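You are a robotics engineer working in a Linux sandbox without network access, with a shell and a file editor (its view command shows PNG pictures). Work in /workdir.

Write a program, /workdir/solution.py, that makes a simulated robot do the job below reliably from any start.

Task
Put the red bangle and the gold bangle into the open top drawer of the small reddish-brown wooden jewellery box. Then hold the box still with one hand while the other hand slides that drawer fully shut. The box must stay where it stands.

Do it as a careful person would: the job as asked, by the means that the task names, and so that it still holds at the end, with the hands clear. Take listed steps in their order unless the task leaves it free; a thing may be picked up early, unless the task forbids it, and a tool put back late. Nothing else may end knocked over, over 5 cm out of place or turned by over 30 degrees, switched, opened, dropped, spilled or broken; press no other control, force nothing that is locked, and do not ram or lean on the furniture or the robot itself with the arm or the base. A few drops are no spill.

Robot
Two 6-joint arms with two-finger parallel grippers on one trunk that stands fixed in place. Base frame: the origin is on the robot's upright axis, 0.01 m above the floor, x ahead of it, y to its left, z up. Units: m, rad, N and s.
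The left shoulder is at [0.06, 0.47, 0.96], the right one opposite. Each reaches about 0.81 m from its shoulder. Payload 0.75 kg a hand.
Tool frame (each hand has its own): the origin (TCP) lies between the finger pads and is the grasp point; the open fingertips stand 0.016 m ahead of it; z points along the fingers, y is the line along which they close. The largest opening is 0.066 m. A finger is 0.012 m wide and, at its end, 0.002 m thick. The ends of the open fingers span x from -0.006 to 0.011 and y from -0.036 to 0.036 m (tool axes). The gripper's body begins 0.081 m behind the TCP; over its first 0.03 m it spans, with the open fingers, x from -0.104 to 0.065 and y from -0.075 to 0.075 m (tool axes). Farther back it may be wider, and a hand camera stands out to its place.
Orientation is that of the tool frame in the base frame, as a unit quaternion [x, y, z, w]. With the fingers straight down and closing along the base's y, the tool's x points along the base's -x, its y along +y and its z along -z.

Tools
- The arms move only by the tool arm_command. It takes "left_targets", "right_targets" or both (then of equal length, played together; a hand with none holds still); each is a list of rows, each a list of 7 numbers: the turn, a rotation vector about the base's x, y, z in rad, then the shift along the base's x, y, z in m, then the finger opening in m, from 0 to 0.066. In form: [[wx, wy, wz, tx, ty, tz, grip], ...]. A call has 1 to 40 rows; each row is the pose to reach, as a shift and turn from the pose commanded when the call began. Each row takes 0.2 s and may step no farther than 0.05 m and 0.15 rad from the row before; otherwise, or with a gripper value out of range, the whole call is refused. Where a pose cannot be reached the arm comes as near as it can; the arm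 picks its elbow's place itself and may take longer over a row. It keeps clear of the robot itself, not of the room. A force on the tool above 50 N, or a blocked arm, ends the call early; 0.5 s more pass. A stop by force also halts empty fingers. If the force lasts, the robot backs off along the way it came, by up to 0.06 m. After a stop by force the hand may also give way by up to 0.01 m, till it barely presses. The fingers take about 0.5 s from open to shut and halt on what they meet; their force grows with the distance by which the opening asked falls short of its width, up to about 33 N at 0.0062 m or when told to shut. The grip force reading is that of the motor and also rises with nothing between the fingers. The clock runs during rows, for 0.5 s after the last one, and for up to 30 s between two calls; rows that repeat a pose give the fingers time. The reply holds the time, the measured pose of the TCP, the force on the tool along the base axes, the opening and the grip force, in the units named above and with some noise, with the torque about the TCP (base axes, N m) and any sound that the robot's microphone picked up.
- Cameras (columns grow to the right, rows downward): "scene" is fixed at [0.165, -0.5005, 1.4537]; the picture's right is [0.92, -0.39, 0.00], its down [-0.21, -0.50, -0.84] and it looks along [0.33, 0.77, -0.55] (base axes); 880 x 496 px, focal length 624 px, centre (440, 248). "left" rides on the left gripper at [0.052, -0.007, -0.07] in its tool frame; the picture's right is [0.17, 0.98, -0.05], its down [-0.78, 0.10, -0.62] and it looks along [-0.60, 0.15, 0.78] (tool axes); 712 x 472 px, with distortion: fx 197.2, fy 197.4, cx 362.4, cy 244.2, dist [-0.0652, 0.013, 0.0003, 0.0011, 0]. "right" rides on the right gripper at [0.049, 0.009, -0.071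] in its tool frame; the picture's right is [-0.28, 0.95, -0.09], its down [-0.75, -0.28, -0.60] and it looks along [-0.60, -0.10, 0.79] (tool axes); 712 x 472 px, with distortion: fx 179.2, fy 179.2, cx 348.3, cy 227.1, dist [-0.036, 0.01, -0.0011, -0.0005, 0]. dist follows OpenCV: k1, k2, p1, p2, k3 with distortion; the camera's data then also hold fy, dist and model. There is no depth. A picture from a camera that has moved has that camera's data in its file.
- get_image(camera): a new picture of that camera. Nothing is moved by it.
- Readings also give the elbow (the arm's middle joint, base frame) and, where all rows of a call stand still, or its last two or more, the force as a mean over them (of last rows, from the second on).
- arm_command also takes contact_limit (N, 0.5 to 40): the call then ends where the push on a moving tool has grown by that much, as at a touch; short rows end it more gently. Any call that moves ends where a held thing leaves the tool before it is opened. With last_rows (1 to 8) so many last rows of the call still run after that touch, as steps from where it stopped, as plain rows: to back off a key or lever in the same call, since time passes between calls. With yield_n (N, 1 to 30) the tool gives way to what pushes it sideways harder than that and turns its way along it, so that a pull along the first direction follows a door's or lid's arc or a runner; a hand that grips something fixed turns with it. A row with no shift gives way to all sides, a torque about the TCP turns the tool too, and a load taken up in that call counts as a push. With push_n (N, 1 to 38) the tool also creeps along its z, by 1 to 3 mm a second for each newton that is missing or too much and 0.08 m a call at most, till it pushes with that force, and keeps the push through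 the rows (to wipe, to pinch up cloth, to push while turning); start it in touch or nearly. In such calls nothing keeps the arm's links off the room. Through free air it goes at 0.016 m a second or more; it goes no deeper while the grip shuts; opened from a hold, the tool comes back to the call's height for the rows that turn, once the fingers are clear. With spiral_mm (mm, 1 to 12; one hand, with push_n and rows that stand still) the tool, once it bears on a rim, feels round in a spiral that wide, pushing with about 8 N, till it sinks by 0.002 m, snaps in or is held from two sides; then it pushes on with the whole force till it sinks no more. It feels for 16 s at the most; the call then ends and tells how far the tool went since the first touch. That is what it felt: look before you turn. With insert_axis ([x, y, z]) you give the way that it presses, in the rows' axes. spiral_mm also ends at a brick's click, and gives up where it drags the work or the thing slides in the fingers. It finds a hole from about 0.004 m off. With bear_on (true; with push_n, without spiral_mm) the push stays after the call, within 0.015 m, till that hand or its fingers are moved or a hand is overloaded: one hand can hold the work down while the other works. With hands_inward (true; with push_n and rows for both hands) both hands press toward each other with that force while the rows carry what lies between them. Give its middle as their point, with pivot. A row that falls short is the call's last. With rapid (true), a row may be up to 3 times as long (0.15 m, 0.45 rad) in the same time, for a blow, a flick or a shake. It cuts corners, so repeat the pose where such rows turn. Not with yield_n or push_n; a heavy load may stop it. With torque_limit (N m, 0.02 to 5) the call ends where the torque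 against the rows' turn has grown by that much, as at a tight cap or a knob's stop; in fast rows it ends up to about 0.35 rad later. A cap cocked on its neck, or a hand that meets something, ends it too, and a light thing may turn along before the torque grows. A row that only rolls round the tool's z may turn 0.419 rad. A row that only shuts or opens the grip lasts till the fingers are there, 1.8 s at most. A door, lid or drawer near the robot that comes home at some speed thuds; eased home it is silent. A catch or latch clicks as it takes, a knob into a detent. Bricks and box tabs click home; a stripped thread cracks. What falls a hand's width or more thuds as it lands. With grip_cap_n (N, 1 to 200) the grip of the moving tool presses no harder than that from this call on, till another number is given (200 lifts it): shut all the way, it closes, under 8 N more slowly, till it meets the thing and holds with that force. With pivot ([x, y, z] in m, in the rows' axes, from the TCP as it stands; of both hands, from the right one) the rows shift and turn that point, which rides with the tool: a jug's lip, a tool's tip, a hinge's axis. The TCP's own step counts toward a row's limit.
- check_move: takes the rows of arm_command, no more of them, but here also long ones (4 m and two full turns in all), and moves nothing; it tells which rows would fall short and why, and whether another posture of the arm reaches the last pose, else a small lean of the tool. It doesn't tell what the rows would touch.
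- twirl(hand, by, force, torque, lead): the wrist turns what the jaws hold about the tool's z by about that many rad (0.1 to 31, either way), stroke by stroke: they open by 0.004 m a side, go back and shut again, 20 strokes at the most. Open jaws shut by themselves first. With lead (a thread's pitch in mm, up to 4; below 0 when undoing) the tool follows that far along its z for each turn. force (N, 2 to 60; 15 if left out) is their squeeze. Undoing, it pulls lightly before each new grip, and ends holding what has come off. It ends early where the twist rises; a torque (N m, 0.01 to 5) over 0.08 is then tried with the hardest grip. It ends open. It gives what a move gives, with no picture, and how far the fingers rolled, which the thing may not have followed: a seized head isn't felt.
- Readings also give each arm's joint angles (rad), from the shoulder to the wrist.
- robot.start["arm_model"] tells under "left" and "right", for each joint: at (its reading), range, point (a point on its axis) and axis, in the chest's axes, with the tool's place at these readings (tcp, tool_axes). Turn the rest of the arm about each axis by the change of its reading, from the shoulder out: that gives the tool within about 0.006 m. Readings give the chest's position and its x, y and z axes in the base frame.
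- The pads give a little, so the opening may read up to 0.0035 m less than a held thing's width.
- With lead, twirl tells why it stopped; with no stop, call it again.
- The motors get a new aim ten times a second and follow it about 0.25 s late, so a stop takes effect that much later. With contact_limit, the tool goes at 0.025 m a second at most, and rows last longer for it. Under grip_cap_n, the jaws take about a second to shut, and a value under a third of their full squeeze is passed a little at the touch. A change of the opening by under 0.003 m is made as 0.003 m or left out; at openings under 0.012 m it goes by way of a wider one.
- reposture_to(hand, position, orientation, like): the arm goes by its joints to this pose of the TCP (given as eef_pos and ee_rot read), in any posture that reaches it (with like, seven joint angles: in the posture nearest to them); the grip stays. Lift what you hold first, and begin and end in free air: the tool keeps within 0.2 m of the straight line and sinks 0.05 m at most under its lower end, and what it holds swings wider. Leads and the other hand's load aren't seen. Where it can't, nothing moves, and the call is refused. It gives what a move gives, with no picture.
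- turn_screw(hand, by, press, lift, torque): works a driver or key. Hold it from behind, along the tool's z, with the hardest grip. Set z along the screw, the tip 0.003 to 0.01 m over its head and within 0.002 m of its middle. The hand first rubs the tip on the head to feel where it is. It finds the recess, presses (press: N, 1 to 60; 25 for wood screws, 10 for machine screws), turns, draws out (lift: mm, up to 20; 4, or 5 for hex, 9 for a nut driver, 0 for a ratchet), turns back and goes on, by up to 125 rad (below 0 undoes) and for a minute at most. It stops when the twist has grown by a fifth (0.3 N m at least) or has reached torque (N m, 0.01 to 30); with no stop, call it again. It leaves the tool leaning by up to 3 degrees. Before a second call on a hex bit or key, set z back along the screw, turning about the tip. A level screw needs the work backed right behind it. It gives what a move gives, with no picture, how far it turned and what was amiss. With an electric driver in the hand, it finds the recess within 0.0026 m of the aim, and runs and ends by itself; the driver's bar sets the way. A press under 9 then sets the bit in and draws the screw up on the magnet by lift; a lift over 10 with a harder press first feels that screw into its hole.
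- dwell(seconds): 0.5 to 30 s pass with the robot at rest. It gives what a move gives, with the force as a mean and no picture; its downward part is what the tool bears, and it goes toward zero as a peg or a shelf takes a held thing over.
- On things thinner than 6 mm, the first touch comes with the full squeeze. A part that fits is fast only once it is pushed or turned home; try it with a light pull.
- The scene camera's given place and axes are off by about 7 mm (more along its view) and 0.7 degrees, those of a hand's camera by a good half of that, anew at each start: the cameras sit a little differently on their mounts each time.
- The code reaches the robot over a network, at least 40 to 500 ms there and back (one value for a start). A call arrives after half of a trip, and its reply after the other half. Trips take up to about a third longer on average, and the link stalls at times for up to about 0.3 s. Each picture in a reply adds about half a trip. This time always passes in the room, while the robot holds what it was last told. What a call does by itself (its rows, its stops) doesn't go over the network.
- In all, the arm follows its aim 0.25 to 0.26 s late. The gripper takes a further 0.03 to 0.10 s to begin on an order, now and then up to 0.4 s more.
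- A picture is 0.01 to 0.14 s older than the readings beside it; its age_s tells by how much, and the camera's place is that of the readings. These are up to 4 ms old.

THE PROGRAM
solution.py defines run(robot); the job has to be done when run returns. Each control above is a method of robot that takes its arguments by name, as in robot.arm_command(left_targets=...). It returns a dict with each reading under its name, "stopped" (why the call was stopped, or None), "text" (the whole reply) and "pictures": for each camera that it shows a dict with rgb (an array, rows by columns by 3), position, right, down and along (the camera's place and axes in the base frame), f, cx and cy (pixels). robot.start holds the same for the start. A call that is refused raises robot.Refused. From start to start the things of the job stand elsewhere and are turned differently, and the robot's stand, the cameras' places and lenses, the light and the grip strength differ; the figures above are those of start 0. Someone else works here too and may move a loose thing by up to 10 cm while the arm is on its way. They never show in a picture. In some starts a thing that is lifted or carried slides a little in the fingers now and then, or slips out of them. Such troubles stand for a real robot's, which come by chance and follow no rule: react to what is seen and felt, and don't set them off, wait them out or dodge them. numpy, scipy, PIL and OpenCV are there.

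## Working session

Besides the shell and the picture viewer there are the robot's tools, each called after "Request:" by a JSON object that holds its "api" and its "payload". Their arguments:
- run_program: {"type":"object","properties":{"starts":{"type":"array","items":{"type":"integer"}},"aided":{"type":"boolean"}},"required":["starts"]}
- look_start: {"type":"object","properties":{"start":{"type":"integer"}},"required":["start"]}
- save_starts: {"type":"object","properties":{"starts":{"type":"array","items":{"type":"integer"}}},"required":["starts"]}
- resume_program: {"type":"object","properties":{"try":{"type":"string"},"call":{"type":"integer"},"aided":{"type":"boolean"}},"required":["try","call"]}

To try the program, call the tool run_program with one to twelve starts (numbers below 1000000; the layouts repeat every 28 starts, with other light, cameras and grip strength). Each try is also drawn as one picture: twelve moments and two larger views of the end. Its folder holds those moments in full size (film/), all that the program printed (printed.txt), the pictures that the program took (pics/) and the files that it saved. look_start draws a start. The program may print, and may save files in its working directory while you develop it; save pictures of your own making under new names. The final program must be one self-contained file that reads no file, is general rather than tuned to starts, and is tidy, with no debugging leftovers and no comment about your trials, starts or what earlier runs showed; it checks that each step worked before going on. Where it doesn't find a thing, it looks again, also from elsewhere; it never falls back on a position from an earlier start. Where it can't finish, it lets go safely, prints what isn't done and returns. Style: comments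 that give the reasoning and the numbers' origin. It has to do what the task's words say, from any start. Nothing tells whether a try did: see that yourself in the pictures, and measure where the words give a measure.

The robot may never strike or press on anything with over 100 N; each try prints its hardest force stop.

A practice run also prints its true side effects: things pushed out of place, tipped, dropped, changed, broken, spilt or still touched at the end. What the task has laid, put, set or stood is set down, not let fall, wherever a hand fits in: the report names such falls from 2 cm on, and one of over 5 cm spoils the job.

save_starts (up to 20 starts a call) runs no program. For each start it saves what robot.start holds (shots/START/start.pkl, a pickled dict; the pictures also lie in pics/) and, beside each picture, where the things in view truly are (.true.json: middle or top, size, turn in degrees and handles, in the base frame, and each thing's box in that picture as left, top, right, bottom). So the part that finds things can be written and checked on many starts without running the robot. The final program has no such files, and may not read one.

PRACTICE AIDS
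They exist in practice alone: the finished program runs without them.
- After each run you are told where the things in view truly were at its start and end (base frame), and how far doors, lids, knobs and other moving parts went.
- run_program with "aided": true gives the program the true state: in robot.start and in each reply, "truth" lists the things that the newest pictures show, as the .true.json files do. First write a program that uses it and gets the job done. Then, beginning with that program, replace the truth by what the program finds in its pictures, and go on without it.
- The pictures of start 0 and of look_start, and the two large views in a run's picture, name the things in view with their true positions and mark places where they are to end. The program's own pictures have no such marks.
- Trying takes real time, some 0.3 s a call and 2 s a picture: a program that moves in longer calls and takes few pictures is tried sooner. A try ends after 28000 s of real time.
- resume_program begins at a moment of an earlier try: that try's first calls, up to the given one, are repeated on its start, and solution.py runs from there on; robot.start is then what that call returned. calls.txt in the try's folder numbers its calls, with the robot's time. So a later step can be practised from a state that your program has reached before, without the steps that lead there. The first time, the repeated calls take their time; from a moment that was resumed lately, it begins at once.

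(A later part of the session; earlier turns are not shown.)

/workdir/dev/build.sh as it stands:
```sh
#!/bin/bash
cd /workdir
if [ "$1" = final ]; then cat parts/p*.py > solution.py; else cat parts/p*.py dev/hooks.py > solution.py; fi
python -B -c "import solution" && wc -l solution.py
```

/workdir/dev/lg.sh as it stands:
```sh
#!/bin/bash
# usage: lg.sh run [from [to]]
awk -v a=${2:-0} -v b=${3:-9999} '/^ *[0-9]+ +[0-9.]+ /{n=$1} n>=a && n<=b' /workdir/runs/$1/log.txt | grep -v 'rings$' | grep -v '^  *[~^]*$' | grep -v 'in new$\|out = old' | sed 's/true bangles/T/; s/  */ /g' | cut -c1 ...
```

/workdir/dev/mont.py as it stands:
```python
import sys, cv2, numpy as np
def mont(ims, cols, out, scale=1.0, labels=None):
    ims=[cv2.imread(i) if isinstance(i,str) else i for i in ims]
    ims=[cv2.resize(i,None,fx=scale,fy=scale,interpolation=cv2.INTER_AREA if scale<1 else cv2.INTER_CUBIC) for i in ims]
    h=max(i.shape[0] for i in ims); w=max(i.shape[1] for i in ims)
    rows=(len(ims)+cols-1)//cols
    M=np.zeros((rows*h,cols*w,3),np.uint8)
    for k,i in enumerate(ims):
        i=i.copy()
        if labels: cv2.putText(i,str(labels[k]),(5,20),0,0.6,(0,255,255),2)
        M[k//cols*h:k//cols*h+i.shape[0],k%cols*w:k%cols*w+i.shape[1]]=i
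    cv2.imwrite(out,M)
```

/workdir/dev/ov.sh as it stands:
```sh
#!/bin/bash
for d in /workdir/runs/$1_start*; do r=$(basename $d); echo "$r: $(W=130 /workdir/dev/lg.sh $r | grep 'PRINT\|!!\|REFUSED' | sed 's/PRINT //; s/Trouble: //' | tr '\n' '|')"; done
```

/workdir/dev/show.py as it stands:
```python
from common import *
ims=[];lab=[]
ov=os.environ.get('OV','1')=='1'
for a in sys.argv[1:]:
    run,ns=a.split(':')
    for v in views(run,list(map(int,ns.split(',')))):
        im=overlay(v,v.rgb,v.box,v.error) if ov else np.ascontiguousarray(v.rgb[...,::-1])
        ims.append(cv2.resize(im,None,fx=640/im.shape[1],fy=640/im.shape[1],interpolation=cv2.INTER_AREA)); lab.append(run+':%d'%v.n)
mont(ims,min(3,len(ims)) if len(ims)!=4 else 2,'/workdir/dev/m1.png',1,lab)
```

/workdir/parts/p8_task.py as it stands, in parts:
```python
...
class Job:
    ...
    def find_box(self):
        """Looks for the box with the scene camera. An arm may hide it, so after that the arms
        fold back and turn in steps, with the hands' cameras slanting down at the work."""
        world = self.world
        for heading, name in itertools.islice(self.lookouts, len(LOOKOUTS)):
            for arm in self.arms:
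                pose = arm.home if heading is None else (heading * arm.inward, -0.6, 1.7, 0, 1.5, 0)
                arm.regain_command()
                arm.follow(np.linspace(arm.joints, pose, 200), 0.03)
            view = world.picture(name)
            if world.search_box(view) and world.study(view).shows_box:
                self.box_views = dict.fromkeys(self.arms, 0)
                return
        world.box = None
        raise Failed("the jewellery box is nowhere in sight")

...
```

Request:
{"api": "run_program", "payload": {"starts": [103,113,123], "aided": true}}

```text
start 103: the program ran to its end; ended at 52 s after 20 calls; force stops 0; side effects: none; picture: runs/024_start103/film.png
truly, at the start (base frame, m): bangle middle [0.472, -0.15, 0.748], turned 55.0 degrees; jewels drawer4 top [0.426, -0.294, 0.887], turned -93.0 degrees; bangle middle [0.448, -0.478, 0.748], turned 116.0 degrees; jewelry chest middle [0.521, -0.299, 0.837], turned -93.0 degrees; jewelry chest top drawer middle [0.409, -0.293, 0.894], slid to 0.093 (shut 0.0, open 0.095); finger ring middle [0.39, -0.331, 0.89], turned -90.0 degrees; finger ring middle [0.387, -0.284, 0.89], turned -94.0 degrees; jewelry chest third drawer middle [0.502, -0.298, 0.852], slid to 0.0 (shut 0.0, open 0.095); jewelry chest second drawer middle [0.502, -0.298, 0.811], slid to 0.0 (shut 0.0, open 0.095)
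truly, at the end (base frame, m): bangle middle [0.472, -0.15, 0.748], turned 55.0 degrees; jewels drawer4 top [0.426, -0.294, 0.887], turned -93.0 degrees; bangle middle [0.448, -0.478, 0.748], turned 116.0 degrees; jewelry chest middle [0.521, -0.299, 0.837], turned -93.0 degrees; jewelry chest top drawer middle [0.409, -0.293, 0.894], slid to 0.093 (shut 0.0, open 0.095); finger ring middle [0.39, -0.331, 0.89], turned -90.0 degrees; finger ring middle [0.387, -0.284, 0.89], turned -94.0 degrees; finger ring middle [0.388, -0.238, 0.89], turned -93.0 degrees
truly, parts that move: jewelry chest top drawer slides from 0 (shut) to 95 (open) mm: 93 at the start, 93 to 93 on the way, 93 at the end; jewelry chest third drawer slides from 0 (shut) to 95 (open) mm: 0 at the start, 0 to 0 on the way, 0 at the end; jewelry chest second drawer slides from 0 (shut) to 95 (open) mm: 0 at the start, 0 to 0 on the way, 0 at the end

start 113: the program ran to its end; ended at 56 s after 20 calls; force stops 0; side effects: none; picture: runs/024_start113/film.png
truly, at the start (base frame, m): bangle middle [0.439, 0.154, 0.846], turned -71.0 degrees; jewels drawer4 top [0.577, 0.054, 1.004], turned -32.0 degrees; bangle middle [0.696, -0.169, 0.846], turned 73.0 degrees; jewelry chest middle [0.631, 0.14, 0.947], turned -32.0 degrees; jewelry chest top drawer middle [0.567, 0.037, 1.011], slid to 0.099 (shut 0.0, open 0.108); alarm clock middle [0.557, 0.361, 0.922], turned -24.0 degrees
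truly, at the end (base frame, m): bangle middle [0.439, 0.154, 0.846], turned -71.0 degrees; jewels drawer4 top [0.577, 0.054, 1.004], turned -32.0 degrees; bangle middle [0.696, -0.169, 0.846], turned 73.0 degrees; jewelry chest middle [0.631, 0.14, 0.947], turned -32.0 degrees; jewelry chest top drawer middle [0.567, 0.037, 1.011], slid to 0.099 (shut 0.0, open 0.108); alarm clock middle [0.557, 0.361, 0.922], turned -24.0 degrees
truly, parts that move: jewelry chest top drawer slides from 0 (shut) to 108 (open) mm: 99 at the start, 99 to 99 on the way, 99 at the end

start 123: the program ran to its end; ended at 52 s after 20 calls; force stops 0; side effects: none; picture: runs/024_start123/film.png
truly, at the start (base frame, m): bangle middle [0.391, -0.092, 0.773], turned 54.0 degrees; jewels drawer4 top [0.367, -0.313, 0.915], turned -83.0 degrees; bangle middle [0.446, -0.532, 0.773], turned 118.0 degrees; jewelry chest middle [0.466, -0.301, 0.864], turned -83.0 degrees; jewelry chest top drawer middle [0.349, -0.315, 0.922], slid to 0.0973 (shut 0.0, open 0.097); finger ring middle [0.336, -0.356, 0.918], turned -80.0 degrees; finger ring middle [0.325, -0.309, 0.918], turned -84.0 degrees; finger ring middle [0.319, -0.263, 0.918], turned -83.0 degrees; jewelry chest third drawer middle [0.446, -0.304, 0.879], slid to 0.0 (shut 0.0, open 0.097); jewelry chest second drawer middle [0.446, -0.304, 0.837], slid to 0.0 (shut 0.0, open 0.097); jewelry chest bottom drawer middle [0.446, -0.304, 0.795], slid to 0.0 (shut 0.0, open 0.097)
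truly, at the end (base frame, m): bangle middle [0.391, -0.092, 0.773], turned 54.0 degrees; jewels drawer4 top [0.367, -0.313, 0.915], turned -83.0 degrees; bangle middle [0.446, -0.532, 0.773], turned 118.0 degrees; jewelry chest middle [0.466, -0.301, 0.864], turned -83.0 degrees; jewelry chest top drawer middle [0.349, -0.315, 0.922], slid to 0.0973 (shut 0.0, open 0.097); finger ring middle [0.336, -0.356, 0.918], turned -80.0 degrees; finger ring middle [0.325, -0.309, 0.918], turned -84.0 degrees; finger ring middle [0.319, -0.263, 0.918], turned -83.0 degrees; jewelry chest third drawer middle [0.446, -0.304, 0.879], slid to 0.0 (shut 0.0, open 0.097); jewelry chest second drawer middle [0.446, -0.304, 0.837], slid to 0.0 (shut 0.0, open 0.097)
truly, parts that move: jewelry chest top drawer slides from 0 (shut) to 97 (open) mm: 97.3 at the start, 97.3 to 97.3 on the way, 97.3 at the end; jewelry chest third drawer slides from 0 (shut) to 97 (open) mm: 0 at the start, 0 to 0 on the way, 0 at the end; jewelry chest second drawer slides from 0 (shut) to 97 (open) mm: 0 at the start, 0 to 0 on the way, 0 at the end; jewelry chest bottom drawer slides from 0 (shut) to 97 (open) mm: 0 at the start, 0 to 0 on the way, 0 at the end
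```

```bash
cd /workdir; grep -h 'LOOK\|PRINT\|!!' runs/024_*/log.txt | cut -c1-110; python - <<'E'
import sys; sys.path.insert(0,'/workdir/dev')
import cv2,glob,os
from mont import mont
fs=sorted(glob.glob('/workdir/runs/024_start103/pics/*.png'))[4:10]+[f for f in sorted(glob.glob('/workdir/runs/024_start113/pics/*.png'))[4:10] if 'scene' not in f][::3]
ims=[cv2.resize(cv2.imread(f),(340,215),interpolation=cv2.INTER_AREA) for f in fs]
mont(ims,4,'/workdir/dev/m1.png',1,[os.path.basename(f) for f in fs])
E
```

```text
  5   7.6 LOOK None scene False False [120 -255 1159]
  8  15.8 LOOK 0.4 scene True [-11 9 -21 1 -2 2] [241 -394 1176]
  9  15.8 LOOK 0.4 left True [11 -10 -2 2 -0 -5] [241 -394 1176]
 10  15.8 LOOK 0.4 right True [-6 -6 -1 -0 0 -5] [240 -397 1175]
 13  30.5 LOOK 0.9 scene False False [184 -319 1175]
 14  30.5 LOOK 0.9 left False False [184 -319 1175]
 15  30.5 LOOK 0.9 right True [-7 -4 -11 -1 -1 -1] [182 -318 1174]
 18  45.4 LOOK -0.1 scene True [-16 0 -17 -0 -2 -1] [256 -489 1178]
 19  45.4 LOOK -0.1 left False False [256 -489 1178]
 20  45.4 LOOK -0.1 right True [8 -22 -3 -4 -0 -2] [253 -498 1177]
  5   8.1 LOOK None scene True [-11 7 -8 1 -1 -1] [120 -257 1157]
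  8  17.4 LOOK 0.4 scene True [-12 7 -8 1 -1 -1] [241 -392 1179]
  9  17.4 LOOK 0.4 left False False [241 -392 1179]
 10  17.4 LOOK 0.4 right False False [241 -392 1179]
 13  32.3 LOOK 0.9 scene True [-11 7 -8 1 -1 -0] [183 -317 1178]
 14  32.3 LOOK 0.9 left False False [183 -317 1178]
 15  32.3 LOOK 0.9 right True [71 1 -10 -6 -0 10] [193 -322 1180]
 18  48.3 LOOK -0.1 scene True [-12 7 -8 1 -1 -1] [260 -489 1174]
 19  48.3 LOOK -0.1 left False False [260 -489 1174]
 20  48.3 LOOK -0.1 right False False [260 -489 1174]
  5   7.5 LOOK None scene False False [121 -256 1159]
  8  15.3 LOOK 0.4 scene True [-10 -8 -13 0 -1 -1] [242 -391 1176]
  9  15.3 LOOK 0.4 left False False [242 -391 1176]
 10  15.3 LOOK 0.4 right True [-2 2 -5 2 0 0] [242 -403 1173]
 13  29.7 LOOK 0.9 scene True [-10 -8 -12 0 -1 -1] [183 -316 1176]
 14  29.7 LOOK 0.9 left False False [183 -316 1176]
 15  29.7 LOOK 0.9 right True [-4 16 -4 1 0 -0] [185 -322 1174]
 18  45.1 LOOK -0.1 scene True [-11 -7 -13 0 -1 -1] [256 -489 1176]
 19  45.1 LOOK -0.1 left False False [256 -489 1176]
 20  45.1 LOOK -0.1 right True [-5 8 -4 2 0 -1] [252 -497 1174]
```

View /workdir/dev/m1.png

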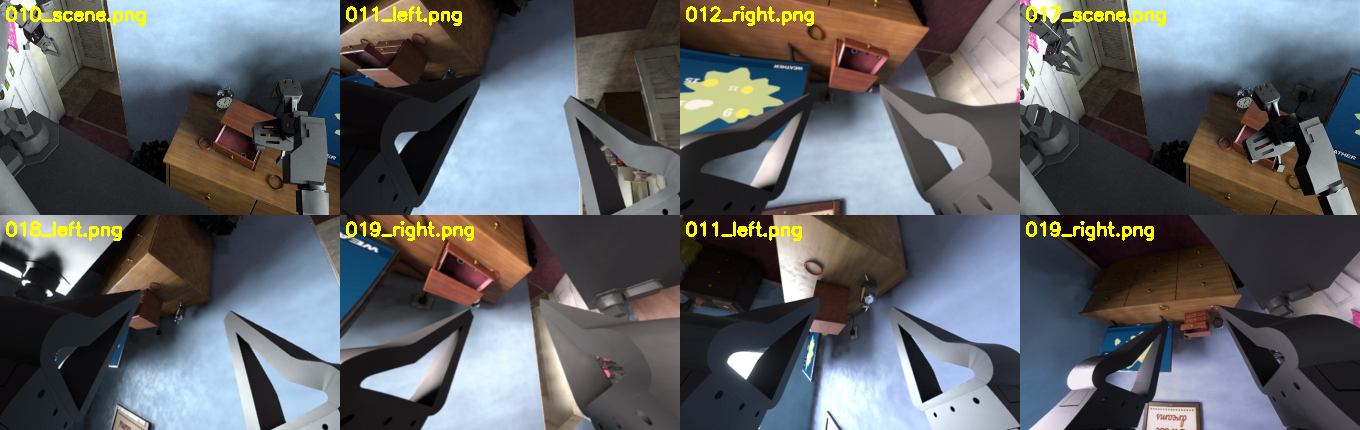

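```bash
cd /workdir; sed -i 's/-0.6, 1.7, 0, 1.5, 0)/-0.6, 1.7, 0, 1.4, 0)/' parts/p8_task.py; dev/build.sh
```

```text
2058 solution.py
```

Request:
{"api": "run_program", "payload": {"starts": [108,106,100,103], "aided": true}}

```text
start 108: the program ran to its end; ended at 192 s after 131 calls; force stops 0; side effects: none; picture: runs/025_start108/film.png
truly, at the start (base frame, m): bangle middle [0.309, 0.172, 0.84], turned 119.0 degrees; jewels drawer4 top [0.535, -0.068, 0.995], turned -17.0 degrees; bangle middle [0.648, -0.204, 0.84], turned -43.0 degrees; jewelry chest middle [0.566, 0.036, 0.939], turned -17.0 degrees; jewelry chest top drawer middle [0.529, -0.086, 1.002], slid to 0.1056 (shut 0.0, open 0.106); alarm clock middle [0.576, 0.277, 0.915], turned -49.0 degrees; finger ring middle [0.464, -0.094, 0.998], turned -17.0 degrees; finger ring middle [0.513, -0.107, 0.998], turned -18.0 degrees
truly, at the end (base frame, m): bangle middle [0.523, 0.029, 1.003], turned 113.0 degrees; bangle middle [0.609, 0.038, 0.999], turned -28.0 degrees; jewelry chest middle [0.566, 0.036, 0.939], turned -17.0 degrees; jewelry chest top drawer middle [0.56, 0.015, 1.002], slid to 0.0 (shut 0.0, open 0.106)
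truly, parts that move: jewelry chest top drawer slides from 0 (shut) to 106 (open) mm: 105.6 at the start, -0 to 105.6 on the way, 0 at the end; jewelry chest third drawer slides from 0 (shut) to 106 (open) mm: 0 at the start, 0 to 0 on the way, 0 at the end; jewelry chest second drawer slides from 0 (shut) to 106 (open) mm: 0 at the start, 0 to 0 on the way, 0 at the end; jewelry chest bottom drawer slides from 0 (shut) to 106 (open) mm: 0 at the start, 0 to 0 on the way, 0 at the end; bureau top left drawer slides from 0 (shut) to 342 (open) mm: 0 at the start, 0 to 0 on the way, 0 at the end

start 106: the program ran to its end; ended at 231 s after 154 calls; force stops 0; side effects: none; picture: runs/025_start106/film.png
truly, at the start (base frame, m): bangle middle [0.439, 0.085, 0.861], turned 166.0 degrees; jewels drawer4 top [0.567, 0.012, 1.022], turned -42.0 degrees; bangle middle [0.667, -0.193, 0.861], turned 24.0 degrees; jewelry chest middle [0.643, 0.097, 0.964], turned -42.0 degrees; jewelry chest top drawer middle [0.554, -0.003, 1.03], slid to 0.1103 (shut 0.0, open 0.11)
truly, at the end (base frame, m): bangle middle [0.622, 0.139, 1.026], turned -164.0 degrees; bangle middle [0.616, 0.131, 1.035], turned 53.0 degrees; jewelry chest middle [0.643, 0.097, 0.964], turned -42.0 degrees; jewelry chest top drawer middle [0.628, 0.08, 1.03], slid to 0.0 (shut 0.0, open 0.11)
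truly, parts that move: jewelry chest top drawer slides from 0 (shut) to 110 (open) mm: 110.3 at the start, -0 to 110.3 on the way, 0 at the end; jewelry chest third drawer slides from 0 (shut) to 110 (open) mm: 0 at the start, 0 to 0 on the way, 0 at the end; jewelry chest second drawer slides from 0 (shut) to 110 (open) mm: 0 at the start, 0 to 0 on the way, 0 at the end; jewelry chest bottom drawer slides from 0 (shut) to 110 (open) mm: 0 at the start, 0 to 0 on the way, 0 at the end; bureau top left drawer slides from 0 (shut) to 357 (open) mm: 0 at the start, 0 to 0 on the way, 0 at the end; bureau top centre drawer slides from 0 (shut) to 357 (open) mm: 0 at the start, 0 to 0 on the way, 0 at the end

start 100: the program ran to its end; ended at 272 s after 190 calls; force stops 0; side effects: none; picture: runs/025_start100/film.png
truly, at the start (base frame, m): bangle middle [0.526, 0.144, 0.835], turned 86.0 degrees; jewels drawer4 top [0.508, -0.083, 0.991], turned -98.0 degrees; bangle middle [0.491, -0.264, 0.835], turned 161.0 degrees; jewelry chest middle [0.617, -0.098, 0.935], turned -98.0 degrees; jewelry chest top drawer middle [0.489, -0.08, 0.999], slid to 0.107 (shut 0.0, open 0.107); finger ring middle [0.464, -0.12, 0.994], turned -95.0 degrees
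truly, at the end (base frame, m): bangle middle [0.639, -0.058, 0.996], turned 82.0 degrees; bangle middle [0.63, -0.138, 0.996], turned 15.0 degrees; jewelry chest middle [0.618, -0.098, 0.935], turned -98.0 degrees; jewelry chest top drawer middle [0.596, -0.095, 0.999], slid to 0.0 (shut 0.0, open 0.107)
truly, parts that move: jewelry chest top drawer slides from 0 (shut) to 107 (open) mm: 107 at the start, -0 to 107 on the way, 0 at the end; jewelry chest third drawer slides from 0 (shut) to 107 (open) mm: 0 at the start, 0 to 0 on the way, 0 at the end; jewelry chest second drawer slides from 0 (shut) to 107 (open) mm: 0 at the start, 0 to 0 on the way, 0 at the end; jewelry chest bottom drawer slides from 0 (shut) to 107 (open) mm: 0 at the start, 0 to 0 on the way, 0 at the end; bureau top left drawer slides from 0 (shut) to 346 (open) mm: 0 at the start, 0 to 0 on the way, 0 at the end; bureau top centre drawer slides from 0 (shut) to 346 (open) mm: 0 at the start, 0 to 0 on the way, 0 at the end

start 103: the program ran to its end; ended at 217 s after 150 calls; force stops 0; side effects: none; picture: runs/025_start103/film.png
truly, at the start (base frame, m): bangle middle [0.472, -0.15, 0.748], turned 55.0 degrees; jewels drawer4 top [0.426, -0.294, 0.887], turned -93.0 degrees; bangle middle [0.448, -0.478, 0.748], turned 116.0 degrees; jewelry chest middle [0.521, -0.299, 0.837], turned -93.0 degrees; jewelry chest top drawer middle [0.409, -0.293, 0.894], slid to 0.093 (shut 0.0, open 0.095); finger ring middle [0.39, -0.331, 0.89], turned -90.0 degrees; finger ring middle [0.387, -0.284, 0.89], turned -94.0 degrees; jewelry chest third drawer middle [0.502, -0.298, 0.852], slid to 0.0 (shut 0.0, open 0.095); jewelry chest second drawer middle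 [0.502, -0.298, 0.811], slid to 0.0 (shut 0.0, open 0.095)
truly, at the end (base frame, m): bangle middle [0.535, -0.261, 0.891], turned 123.0 degrees; jewels drawer4 top [0.519, -0.299, 0.887], turned -93.0 degrees; bangle middle [0.532, -0.339, 0.891], turned 96.0 degrees; jewelry chest middle [0.521, -0.299, 0.837], turned -93.0 degrees; jewelry chest top drawer middle [0.502, -0.298, 0.894], slid to 0.0 (shut 0.0, open 0.095); finger ring middle [0.479, -0.289, 0.89], turned -94.0 degrees
truly, parts that move: jewelry chest top drawer slides from 0 (shut) to 95 (open) mm: 93 at the start, -0 to 93 on the way, 0 at the end; jewelry chest third drawer slides from 0 (shut) to 95 (open) mm: 0 at the start, 0 to 0 on the way, 0 at the end; jewelry chest second drawer slides from 0 (shut) to 95 (open) mm: 0 at the start, 0 to 0 on the way, 0 at the end; jewelry chest bottom drawer slides from 0 (shut) to 95 (open) mm: 0 at the start, 0 to 0 on the way, 0 at the end; bureau top left drawer slides from 0 (shut) to 307 (open) mm: 0 at the start, 0 to 0 on the way, 0 at the end; bureau middle left drawer slides from 0 (shut) to 307 (open) mm: 0 at the start, 0 to 0 on the way, 0 at the end; bureau top centre drawer slides from 0 (shut) to 307 (open) mm: 0 at the start, 0 to 0 on the way, 0 at the end; bureau middle centre drawer slides from 0 (shut) to 307 (open) mm: 0 at the start, 0 to 0 on the way, 0 at the end
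```

```bash
cd /workdir; dev/ov.sh 025 | cut -c1-400; python dev/t_slip.py '025*'
```

```text
025_start100:  98 147.8 the drawer's front is not in sight|146 209.9 the drawer is not seen to be shut|190 271.7 Done.|
025_start103: 150 217.3 Done.|
025_start106: 154 231.0 Done.|
025_start108:  41 67.3 !! arm_command stopped in row 7 (right hand): the held thing left the tool; the commanded pose is now the measured one {}| 41 67.3 the bangle slipped out of the right hand|131 191.6 Done.|
25 100 r l tilt  38 lean  -0 F28 d-o 1.7 2.0 T18 [1] 
25 100 g r tilt -16 lean  -0 F29 d-o 2.2 2.2 T22 [5] 
25 103 r r tilt  28 lean  -2 F33 d-o 1.0 1.2 T20 [4] 
25 103 g r tilt  16 lean  -0 F33 d-o 1.2 1.2 T18 [0] 
25 106 r l tilt -38 lean   0 F33 d-o 1.5 1.5 T24 [1] 
25 106 g r tilt  39 lean   0 F32 d-o 1.6 1.6 T18 [1] 
25 108 r r tilt  40 lean  -0 F33 d-o 0.5 0.5 T14 [3] SLIP
25 108 g r tilt  39 lean   0 F33 d-o 2.1 2.1 T20 [0] 
```

```bash
cd /workdir; W=175 dev/lg.sh 025_start100 | grep ' view \|PRINT\|==\| push ' | grep -v 'NO 0.00' | sed 's/ T \[.*//' | cut -c1-150; python dev/show.py 025_start100:$(W=100 dev/lg.sh 025_start100 92 98 | grep ' view ' | awk '{printf $1","}')146
```

```text
 0 0.0 == find_box
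 8 16.1 view scene ok 0.60 136 boxerr [9.8 8.1 -6.6 -0.7 -1.3 1.5] cam [-0.0 -0.1 0.1 -0.0 -0.4 0.8]
 11 26.3 view left ok 0.62 153 boxerr [0.8 0.8 0.2 -0.7 -1.0 -0.5] cam [0.0 -0.4 0.9 -2.2 4.1 -0.1]
 13 28.6 view left ok 0.67 139 boxerr [1.9 0.9 0.5 -0.5 -1.1 -0.0] cam [0.2 -0.7 0.5 -2.6 1.4 -0.0]
 16 35.7 view right ok 0.55 180 boxerr [2.0 0.3 1.2 -0.5 -1.0 -0.2] cam [0.3 1.0 -4.4 2.6 1.3 1.3]
 18 38.1 view right ok 0.53 133 boxerr [2.2 0.3 2.3 -0.5 -1.0 0.0] cam [0.8 1.0 -4.3 2.9 0.2 3.1]
 24 54.9 == pinch red
 38 67.8 == put_in red
 40 71.3 view left ok 0.70 71 boxerr [2.9 -0.4 2.5 -0.5 -1.0 0.3] cam [0.2 0.9 0.4 1.8 2.1 -2.7]
 53 86.3 view left ok 0.70 70 boxerr [2.8 0.2 2.5 -0.6 -1.0 0.5] cam [0.2 0.8 0.3 1.8 2.3 -2.9]
 55 91.3 view left ok 0.67 101 boxerr [2.4 0.3 3.6 -0.3 -1.0 -4.4] cam [-0.3 0.3 0.6 -0.0 2.1 -2.3]
 61 106.0 == pinch gold
 75 118.3 == put_in gold
 77 124.6 view right ok 0.50 94 boxerr [1.0 -2.4 3.0 -0.3 -0.7 -3.5] cam [1.7 -1.5 -3.1 -4.5 -3.0 0.4]
 92 140.4 view right ok 0.58 102 boxerr [1.9 -2.7 3.1 -0.2 -0.7 -2.3] cam [1.6 -1.6 -3.1 -4.3 -2.8 0.4]
 94 143.0 view right NO 0.37 177 boxerr [1.9 -2.7 3.1 -0.2 -0.7 -2.3] cam [2.0 0.1 -2.4 0.4 -4.5 0.5]
 96 145.3 view right NO 0.46 184 boxerr [1.9 -2.7 3.1 -0.2 -0.7 -2.3] cam [1.2 1.6 -2.3 4.4 -2.6 0.6]
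 98 147.8 view right NO 0.45 121 boxerr [1.9 -2.7 3.1 -0.2 -0.7 -2.3] cam [0.8 0.9 -4.3 2.7 -1.0 -0.0]
 98 147.8 PRINT Trouble: the drawer's front is not in sight
 98 147.8 == clear_hands
100 152.1 view scene ok 0.65 68 boxerr [2.0 -3.9 3.1 0.2 -0.7 -2.3] cam [0.0 0.1 -0.1 0.9 0.1 -4.7]
100 152.1 == shut_drawer
102 159.7 view right ok 0.56 86 boxerr [2.1 -4.2 3.1 -0.2 -0.8 -2.1] cam [1.7 -0.7 -3.4 -0.6 -1.8 0.9]
105 165.4 view left ok 0.77 36 boxerr [2.1 -4.0 3.4 -0.1 -0.9 3.8] cam [-0.4 -1.2 0.5 -9.0 0.3 -4.9]
141 195.2 push left 119.2 12.6/0.0/11 23.7/0.0/11 36.1/0.0/11 48.0/0.0/12 58.7/0.0/12 70.9/0.0/14 83.5/0.0/14 95.1/0.0/14 96.1/0.2/15 98.0/0.0/15 100.
146 209.9 view left ok 0.71 73 boxerr [5.6 -6.5 3.6 2.1 -1.2 10.0] cam [0.7 -1.0 0.4 -1.7 -5.7 -6.4]
146 209.9 PRINT Trouble: the drawer is not seen to be shut
146 209.9 == clear_hands
148 214.7 view scene ok 0.65 65 boxerr [1.8 -5.9 3.6 2.0 -1.2 9.8] cam [-0.0 0.1 -0.2 0.4 0.1 -6.6]
148 214.7 == shut_drawer
150 222.4 view right ok 0.53 70 boxerr [2.1 -6.1 3.6 0.6 -1.2 0.7] cam [1.7 -0.5 -3.7 -1.1 -2.8 1.2]
153 229.0 view left ok 0.90 12 boxerr [1.9 -6.0 3.6 0.7 -1.3 0.7] cam [-0.4 -0.9 0.5 -8.1 0.7 -5.7] T
183 252.3 push left 13.2 0.4/0.0/14 1.7/0.0/9 3.5/0.0/15 4.5/0.1/15 6.9/0.0/15 7.6/0.4/15 9.6/0.0/15 11.5/0.0/16 13.0/0.0/15 13.9/0.3/16 16.2/0.0/15 1
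189 267.0 view left ok 0.74 74 boxerr [0.4 -4.6 3.4 0.1 -1.2 1.4] cam [0.3 -0.5 0.6 -2.2 -4.7 -1.7]
189 267.0 == clear_hands
190 271.7 PRINT Done.
```

View /workdir/dev/m1.png

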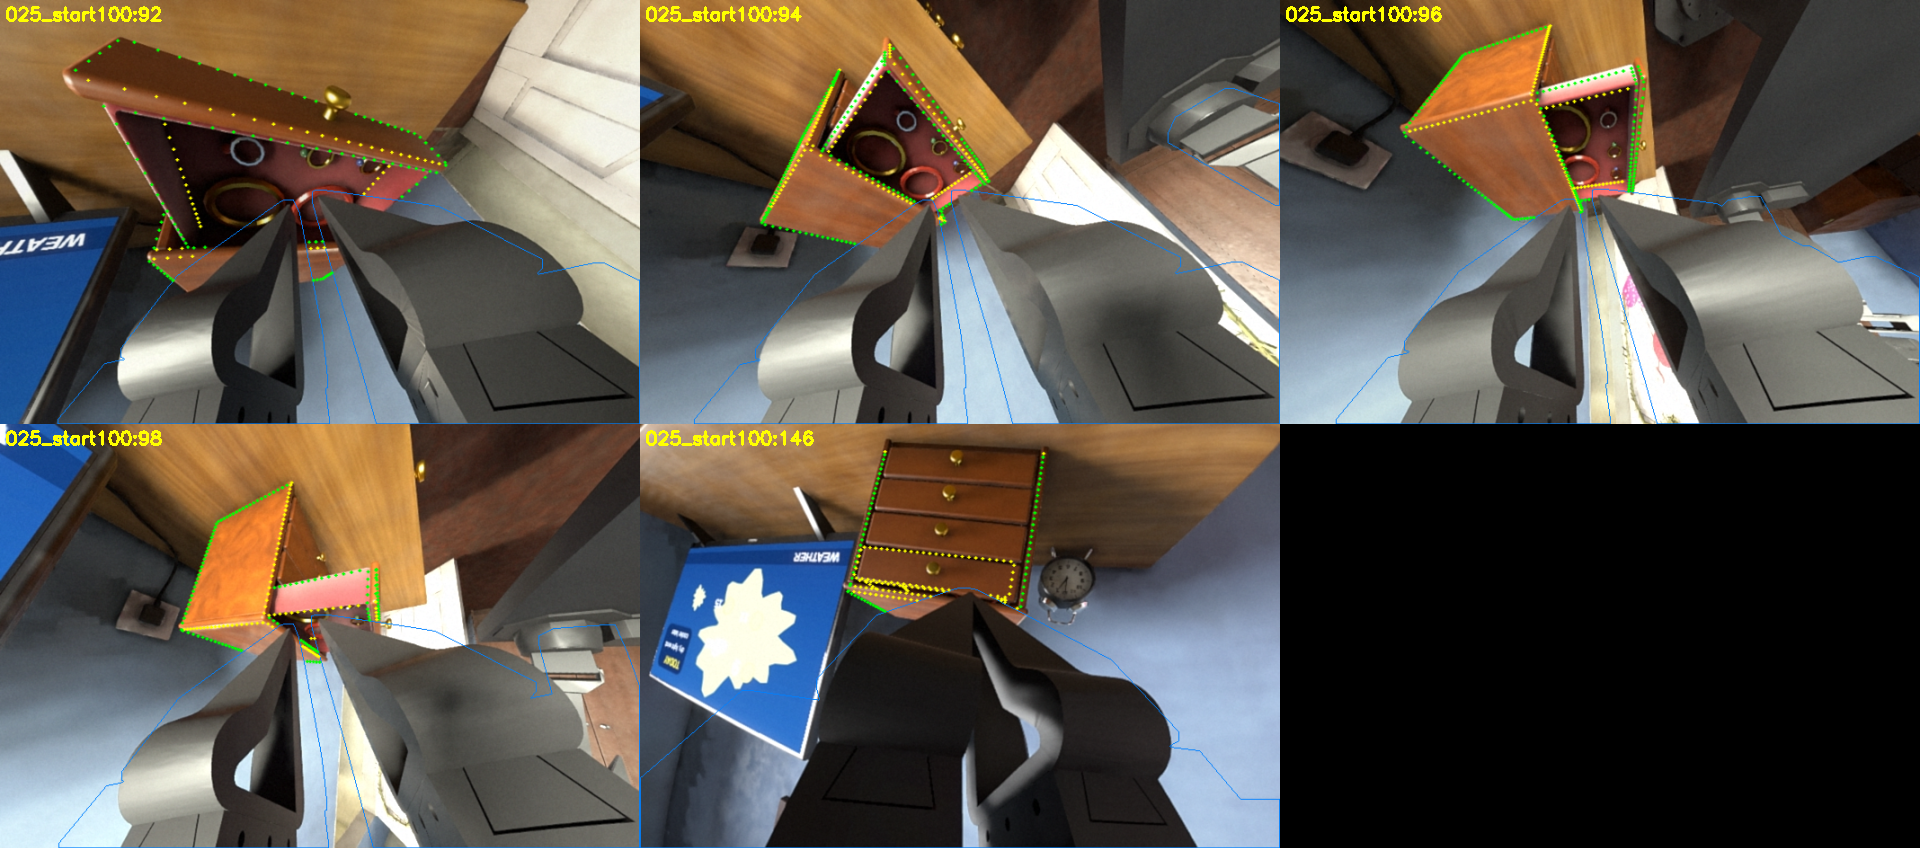

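```bash
cd /workdir && ls && ls dev parts && wc -l parts/* && cat dev/build.sh && cat parts/p3_vision*
```

```text
dev
parts
pics
runs
shots
solution.py
start0
dev:
an0.py
an1.py
build.sh
common.py
ed.py
final_a.py
force_drop.py
force_look.py
force_push.py
hooks.py
kin0.py
lg.sh
lib0.py
m1.png
m2.png
mk_replay.py
mont.py
ov.sh
reach.py
show.py
sol.py
t_acc.py
t_acc2.py
t_app.py
t_arr.py
t_cam.py
t_cam2.py
t_cam3.py
t_carry.py
t_clear.py
t_clear2.py
t_col.py
t_crop.py
t_dims.py
t_disp.py
t_err.py
t_filter.py
t_fing.py
t_hand.py
t_held.py
t_hold.py
t_joint.py
t_k.py
t_moved.py
t_nudge.py
t_open.py
t_path.py
t_plan.py
t_push.py
t_rf.py
t_rf2.py
t_ring.py
t_rise.py
t_route.py
t_rs.py
t_scene.py
t_slip.py
t_spread.py
tab.py

parts:
p1_base.py
p2_model.py
p3_vision.py
p4_rings.py
p5_arm.py
p6_world.py
p7_plan.py
p8_task.py
   106 parts/p1_base.py
   198 parts/p2_model.py
   264 parts/p3_vision.py
    68 parts/p4_rings.py
   234 parts/p5_arm.py
   279 parts/p6_world.py
   447 parts/p7_plan.py
   360 parts/p8_task.py
  1956 total
#!/bin/bash
cd /workdir
if [ "$1" = final ]; then cat parts/p*.py > solution.py; else cat parts/p*.py dev/hooks.py > solution.py; fi
python -B -c "import solution" && wc -l solution.py
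# ---------------------------------------------------------------- pictures

class Camera:
    """A camera at its given place. An `error` is the turn about `pivot` and the shift (six
    numbers, along `frame`) by which it truly lies off that place."""

    def __init__(self, picture, pivot=None, frame=None):
        self.position = np.array(picture["position"], float)
        self.axes = np.array([picture["right"], picture["down"], picture["along"]], float).T
        self.focal = np.array([picture["f"], picture.get("fy", picture["f"])])
        self.centre = np.array([picture["cx"], picture["cy"]]) - 0.5
        self.dist = np.array(picture.get("dist", np.zeros(5)), float)
        self.size = np.array(np.shape(picture["rgb"])[1::-1])
        self.pivot = self.position if pivot is None else pivot
        self.frame = self.axes if frame is None else frame
        self.error = np.zeros(6)
        # The lens polynomial folds back far off the axis; beyond that nothing is in view.
        r2 = np.linspace(0, 3, 301) ** 2
        rising = 1 + r2 * (3 * self.dist[0] + r2 * (5 * self.dist[1] + 7 * r2 * self.dist[4]))
        self.widest = r2[np.cumprod(rising > 0.1) > 0].max()

    def true_pose(self, error=None):
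        error = self.error if error is None else error
        twist = turn(self.frame @ error[:3])
        eye = self.pivot + twist @ (self.position - self.pivot) + self.frame @ error[3:]
        return eye, twist @ self.axes

    @property
    def eye(self):
        return self.true_pose()[0]

    def lens(self, local):
        """Pixels of points given in the camera's axes, and whether they are in the picture."""
        flat = local[..., :2] / np.maximum(local[..., 2:], 1e-3)
        r2 = (flat ** 2).sum(-1)
        inside = (r2 < self.widest) & (local[..., 2] > 0.02)
        flat = flat * np.sqrt(np.minimum(1, self.widest / (r2 + 1e-12)))[..., None]
        x, y, r2 = flat[..., 0], flat[..., 1], np.minimum(r2, self.widest)
        k1, k2, p1, p2, k3 = self.dist
        radial = 1 + r2 * (k1 + r2 * (k2 + r2 * k3))
        bent = np.stack([x * radial + 2 * p1 * x * y + p2 * (r2 + 2 * x * x),
                         y * radial + p1 * (r2 + 2 * y * y) + 2 * p2 * x * y], -1)
        pixels = bent * self.focal + self.centre
        return pixels, inside & ((pixels > 2) & (pixels < self.size - 3)).all(-1)

    def project(self, points, error=None):
        eye, axes = self.true_pose(error)
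        return self.lens((points - eye) @ axes)


class View(Camera):
    """A picture with its camera. Colours are kept as log brightness, log red/green and
    log green/blue: shadows hardly change the last two, and a colour cast only shifts them."""

    def __init__(self, name, picture, pivot=None, frame=None):
        super().__init__(picture, pivot, frame)
        self.name = name
        smooth = cv2.GaussianBlur(np.asarray(picture["rgb"], np.float32), (0, 0), 0.7)
        red, green, blue = np.log(smooth + 8).transpose(2, 0, 1)  # 8 tames the grain in the dark
        self.colours = np.dstack([(red + green + blue) / 3, red - green, green - blue])
        self.robot_mask = np.zeros(red.shape, np.uint8)

    def mask_out(self, parts):
        """Marks the pixels that these convex parts of the robot cover."""
        for points in parts:
            local = (points - self.position) @ self.axes
            pixels = self.lens(local[local[:, 2] > 0.005])[0]
            if len(pixels) > 2:
                cv2.fillConvexPoly(self.robot_mask, cv2.convexHull(pixels.astype(np.int32)), 1)

    def unmasked(self, pixels):
        column, row = np.moveaxis(np.clip(pixels.round().astype(int), 0, self.size - 1), -1, 0)
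        return self.robot_mask[row, column] == 0

    def sample(self, pixels):
        """Colours at a two-dimensional array of pixels."""
        return cv2.remap(self.colours, pixels.astype(np.float32), None, cv2.INTER_LINEAR,
                         borderMode=cv2.BORDER_REPLICATE)


# A change of hue tells more than one of brightness, which any shadow makes.
CONTRAST = np.array([1.0, 2.5, 2.5], np.float32)


def likeness(colours):
    """How well colours suit OTHER, WOOD and LINING. The hue is about -13 degrees for the lining,
    25 for the box and 53 for the dresser; in shade or under a cast the box's goes down to -45."""
    hue = np.degrees(np.arctan2(colours[..., 2], colours[..., 1]))
    tinted = ramp(norm(colours[..., 1:]), 0.05, 0.2) * ramp(hue, -60, -35)
    return np.stack([np.ones_like(hue), tinted * ramp(hue, 55, 36), tinted * ramp(hue, 22, 2)], -1)


class Profiles:
    """The colours along short lines across an expected outline, and the steps in them."""

    def __init__(self, view, pixels, normals, pitch, reach):
        self.normals, self.pitch, self.reach = normals, pitch, reach
        self.offsets = np.arange(-reach, reach + 1)
        across = (normals * pitch[:, None])[:, None]
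        along = across[..., ::-1] * (1, -1)
        lines = pixels[:, None] + self.offsets[:, None] * across
        self.colours = np.mean([view.sample(lines + s * along) for s in (-2, -1, 0, 1, 2)], 0)
        self.usable = view.unmasked(lines) & ((lines > 1) & (lines < view.size - 2)).all(-1)
        slope = ndimage.gaussian_filter1d(self.colours, 1.0, 1, order=1, mode="nearest")
        slope = norm(slope * CONTRAST)
        before, after = np.roll(slope, 1, 1), np.roll(slope, -1, 1)
        peak = (slope >= before) & (slope > after) & self.usable
        self.steps = peak * slope ** 2 / (slope ** 2 + 0.06 ** 2)  # wood grain stays under 0.06
        bend = np.minimum(before + after - 2 * slope, -1e-6)
        self.places = self.offsets + peak * 0.5 * (before - after) / bend

    def beside(self, offset):
        """The colours this many steps farther along each line."""
        return self.colours[:, np.clip(self.offsets + self.reach + offset, 0, 2 * self.reach)]

    def jacobian(self, outline, state):
        """How far each point of outline(state) moves along its line, per unit of the state."""
        here = outline(state)
        moves = [outline(state + 1e-5 * way) - here for way in np.eye(len(state))]
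        return (np.array(moves) * self.normals).sum(-1).T / (1e-5 * self.pitch[:, None])


def align(profiles, strength, jacobian, prior_offset, prior_cov, starts):
    """The change of state that lays an outline on the picture's edges.

    Neighbouring edges make false minima, so many starts drawn from the prior are pulled toward
    nearby edges with a shrinking capture range, and the one with the best support wins.
    Returns the change, its information matrix and each point's support (0 to 1).
    """
    # Neighbouring points share the model's errors, so each counts only as one with an error of
    # three steps would.
    point_weight = 1 / 3.0 ** 2
    prior = np.linalg.inv(prior_cov)
    draws = np.random.default_rng(0).standard_normal((starts, len(prior)))
    states = prior_offset + draws @ np.linalg.cholesky(prior_cov).T
    states[0] = 0
    rows = np.arange(len(jacobian))
    outer = jacobian[:, :, None] * jacobian[:, None]
    for width in (6.0, 4.0, 2.5, 1.5) if starts > 1 else (2.0, 1.5):
        kernel = np.exp(-0.5 * (np.subtract.outer(profiles.offsets, profiles.offsets) / width) ** 2)
        kernel[:, [0, -1]] = 0
        near = strength @ kernel
        target = (strength * profiles.places) @ kernel / (near + 1e-9)
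        for _ in range(4):
            at = np.clip((states @ jacobian.T).round().astype(int) + profiles.reach,
                         0, 2 * profiles.reach)
            support = np.minimum(near[rows, at], 1)
            weight = point_weight * support / (support + 0.3)
            information = np.tensordot(weight, outer, 1)
            pull = (weight * target[rows, at]) @ jacobian + prior @ prior_offset
            states = np.linalg.solve(information + prior, pull[..., None])[..., 0]
    off = states - prior_offset
    best = np.argmax(support.sum(1) - 0.5 * np.einsum("si,ij,sj->s", off, prior, off))
    return states[best], information[best], support[best]


def fit_fingers(view, opening):
    """The error of a hand camera's place on its mount, from where the open fingers appear, and
    the share of their outline that lies on edges."""
    points, ways, within = finger_edges(opening)

    def outline(error, points=points):
        return view.project(placed(view.pivot, view.frame, points), error)[0]

    error, cov = np.zeros(6), np.diag(np.repeat((0.007, 0.0035), 3) ** 2)  # the task's figures
    for starts, reach in ((100, 40), (1, 8)):
        pixels = outline(error)
        normals = unit(outline(error, points + 0.001 * ways) - pixels)[:, ::-1] * (1, -1)
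        normals *= np.sign((normals * (pixels - outline(error, within))).sum(1, keepdims=True))
        profiles = Profiles(view, pixels, normals, np.ones(len(pixels)), reach)
        # The fingers are greyer than what lies behind them.
        greyer = norm(profiles.beside(3)[..., 1:]) - norm(profiles.beside(-3)[..., 1:])
        change, _, support = align(profiles, profiles.steps * ramp(greyer, -0.3, 0.1).clip(0.5),
                                   profiles.jacobian(outline, error), -error, cov, starts)
        error = error + change
    return error, support.mean()


# ---------------------------------------------------------------- finding the box

def visible_edges(view, box, error):
    """The box's edge points in sight: indices, pixels, normals, pixels per metre, and the
    materials on their two sides."""
    eye = view.true_pose(error)[0]
    points = box.edges()
    pixels, inside = view.project(points, error)
    index = np.flatnonzero(inside & view.unmasked(pixels) & ~box.hides(eye, points))
    points, pixels, ways = points[index], pixels[index], EDGE_WAYS[index] @ box.axes.T
    aside = 0.0015 * unit(np.cross(ways, points - eye))
    along = unit(view.project(points + 0.001 * ways, error)[0] - pixels)
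    across = view.project(points + aside, error)[0] - pixels
    across -= along * (across * along).sum(-1, keepdims=True)
    sides = [box.first_hit(eye, points + side * aside)[1] for side in (-1, 1)]
    return index, pixels, unit(across), norm(across) / 0.0015, sides


def fit_box(view, prior, prior_cov):
    """Fits twelve numbers, the box's pose and the camera's error, to one picture.

    Returns them, their information matrix, the share of the outline that lies on fitting
    edges, and the number of outline points in sight.
    """
    state = prior.copy()
    for starts, reach in ((150, 45), (20, 15), (1, 8)):
        index, pixels, normals, zoom, sides = visible_edges(view, Box(state), state[6:])
        outline_points = sides[0] != sides[1]
        if outline_points.sum() < 12:
            return prior, np.zeros((12, 12)), 0.0, 0
        profiles = Profiles(view, pixels, normals, np.clip(0.0006 * zoom, 1, 3), reach)
        rows = np.arange(len(index))
        one, two = likeness(profiles.beside(-3)), likeness(profiles.beside(3))
        suits = one[rows, :, sides[0]] * two[rows, :, sides[1]]
        # The box's colour on the outer side of its outline speaks against a step.
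        for inner, outer, colour in ((*sides, two), (*sides[::-1], one)):
            suits *= 1 - 0.6 * colour[rows, :, inner] * (outline_points & (outer == OTHER))[:, None]
        # Creases within one material are rounded and shiny, so they count less.
        weight = np.where(outline_points, 1, 0.25)[:, None]
        strength = weight * profiles.steps * (0.25 + 0.75 * suits)

        def outline(numbers):
            return view.project(Box(numbers).edges()[index], numbers[6:])[0]

        change, information, support = align(profiles, strength, profiles.jacobian(outline, state),
                                             prior - state, prior_cov, starts)
        state = state + change
    return state, information, support[outline_points].mean(), outline_points.sum()


def box_guesses(view, cast, count=4):
    """Rough poses of the box, from anywhere in the arms' reach: a plain top of its wood's colour
    with edges round it and the lining's colour before one long side. `cast` is how much too
    blue the picture is supposed to be."""
    blurred = cv2.GaussianBlur(view.colours, (0, 0), 2)
    like = likeness(blurred + (0, 0, cast))
    slopes = [norm(cv2.Sobel(blurred, -1, *order) * CONTRAST) / 8 for order in ((1, 0), (0, 1))]
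    edges = cv2.GaussianBlur(ramp(np.hypot(*slopes), 0.02, 0.1), (0, 0), 2)
    top = combinations((-0.08, -0.03, 0.03, 0.08), (-0.055, 0, 0.055), [HEIGHT]).T
    tray = combinations((-0.06, -0.02, 0.02, 0.06), (-0.135, -0.1), [TRAY_Z[1]]).T
    rim = EDGE_POINTS[:, 2] >= FRONT_Z[1]
    rim = (EDGE_POINTS - np.outer(EDGE_SLIDES, (0, FULL_TRAVEL, 0)))[rim][::4]
    x, y, yaw, scale = combinations(np.arange(0.3, 0.85, 0.0125), np.arange(-0.6, 0.6, 0.0125),
                                    [0], (0.96, 1.04, 1.12))
    poses = np.stack([x, y, DRESSER_HEIGHT * scale - 0.01, yaw, scale, x * 0 + FULL_TRAVEL], 1)

    def mean_of(image, points):
        points = poses[:, None, :3] + poses[:, 4, None, None] * (points @ about("z", -poses[:, 3]))
        pixels, inside = view.project(points)
        column, row = np.moveaxis(np.clip(pixels.round().astype(int), 0, view.size - 1), -1, 0)
        return np.where(inside & view.unmasked(pixels), image[row, column], 0.25).mean(1)

    plain_wood = like[..., WOOD] * (1 - 0.7 * like[..., LINING]) * (1 - edges)
    poses = poses[np.argsort(-mean_of(plain_wood, 0.05 * circle(8) + HEIGHT * UP))[:1500]]
    yaws = np.radians(np.arange(-180, 180, 10))
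    poses = np.repeat(poses, len(yaws), 0)
    poses[:, 3] = np.resize(yaws, len(poses))
    score = mean_of(plain_wood, top) + mean_of(like[..., LINING], tray) + 1.5 * mean_of(edges, rim)
    guesses = []
    for _ in range(count):
        best = poses[score.argmax()]
        guesses.append(best)
        score[(norm(poses[:, :2] - best[:2]) < 0.04) & (np.cos(poses[:, 3] - best[3]) > 0.95)] = -1
    return guesses
```

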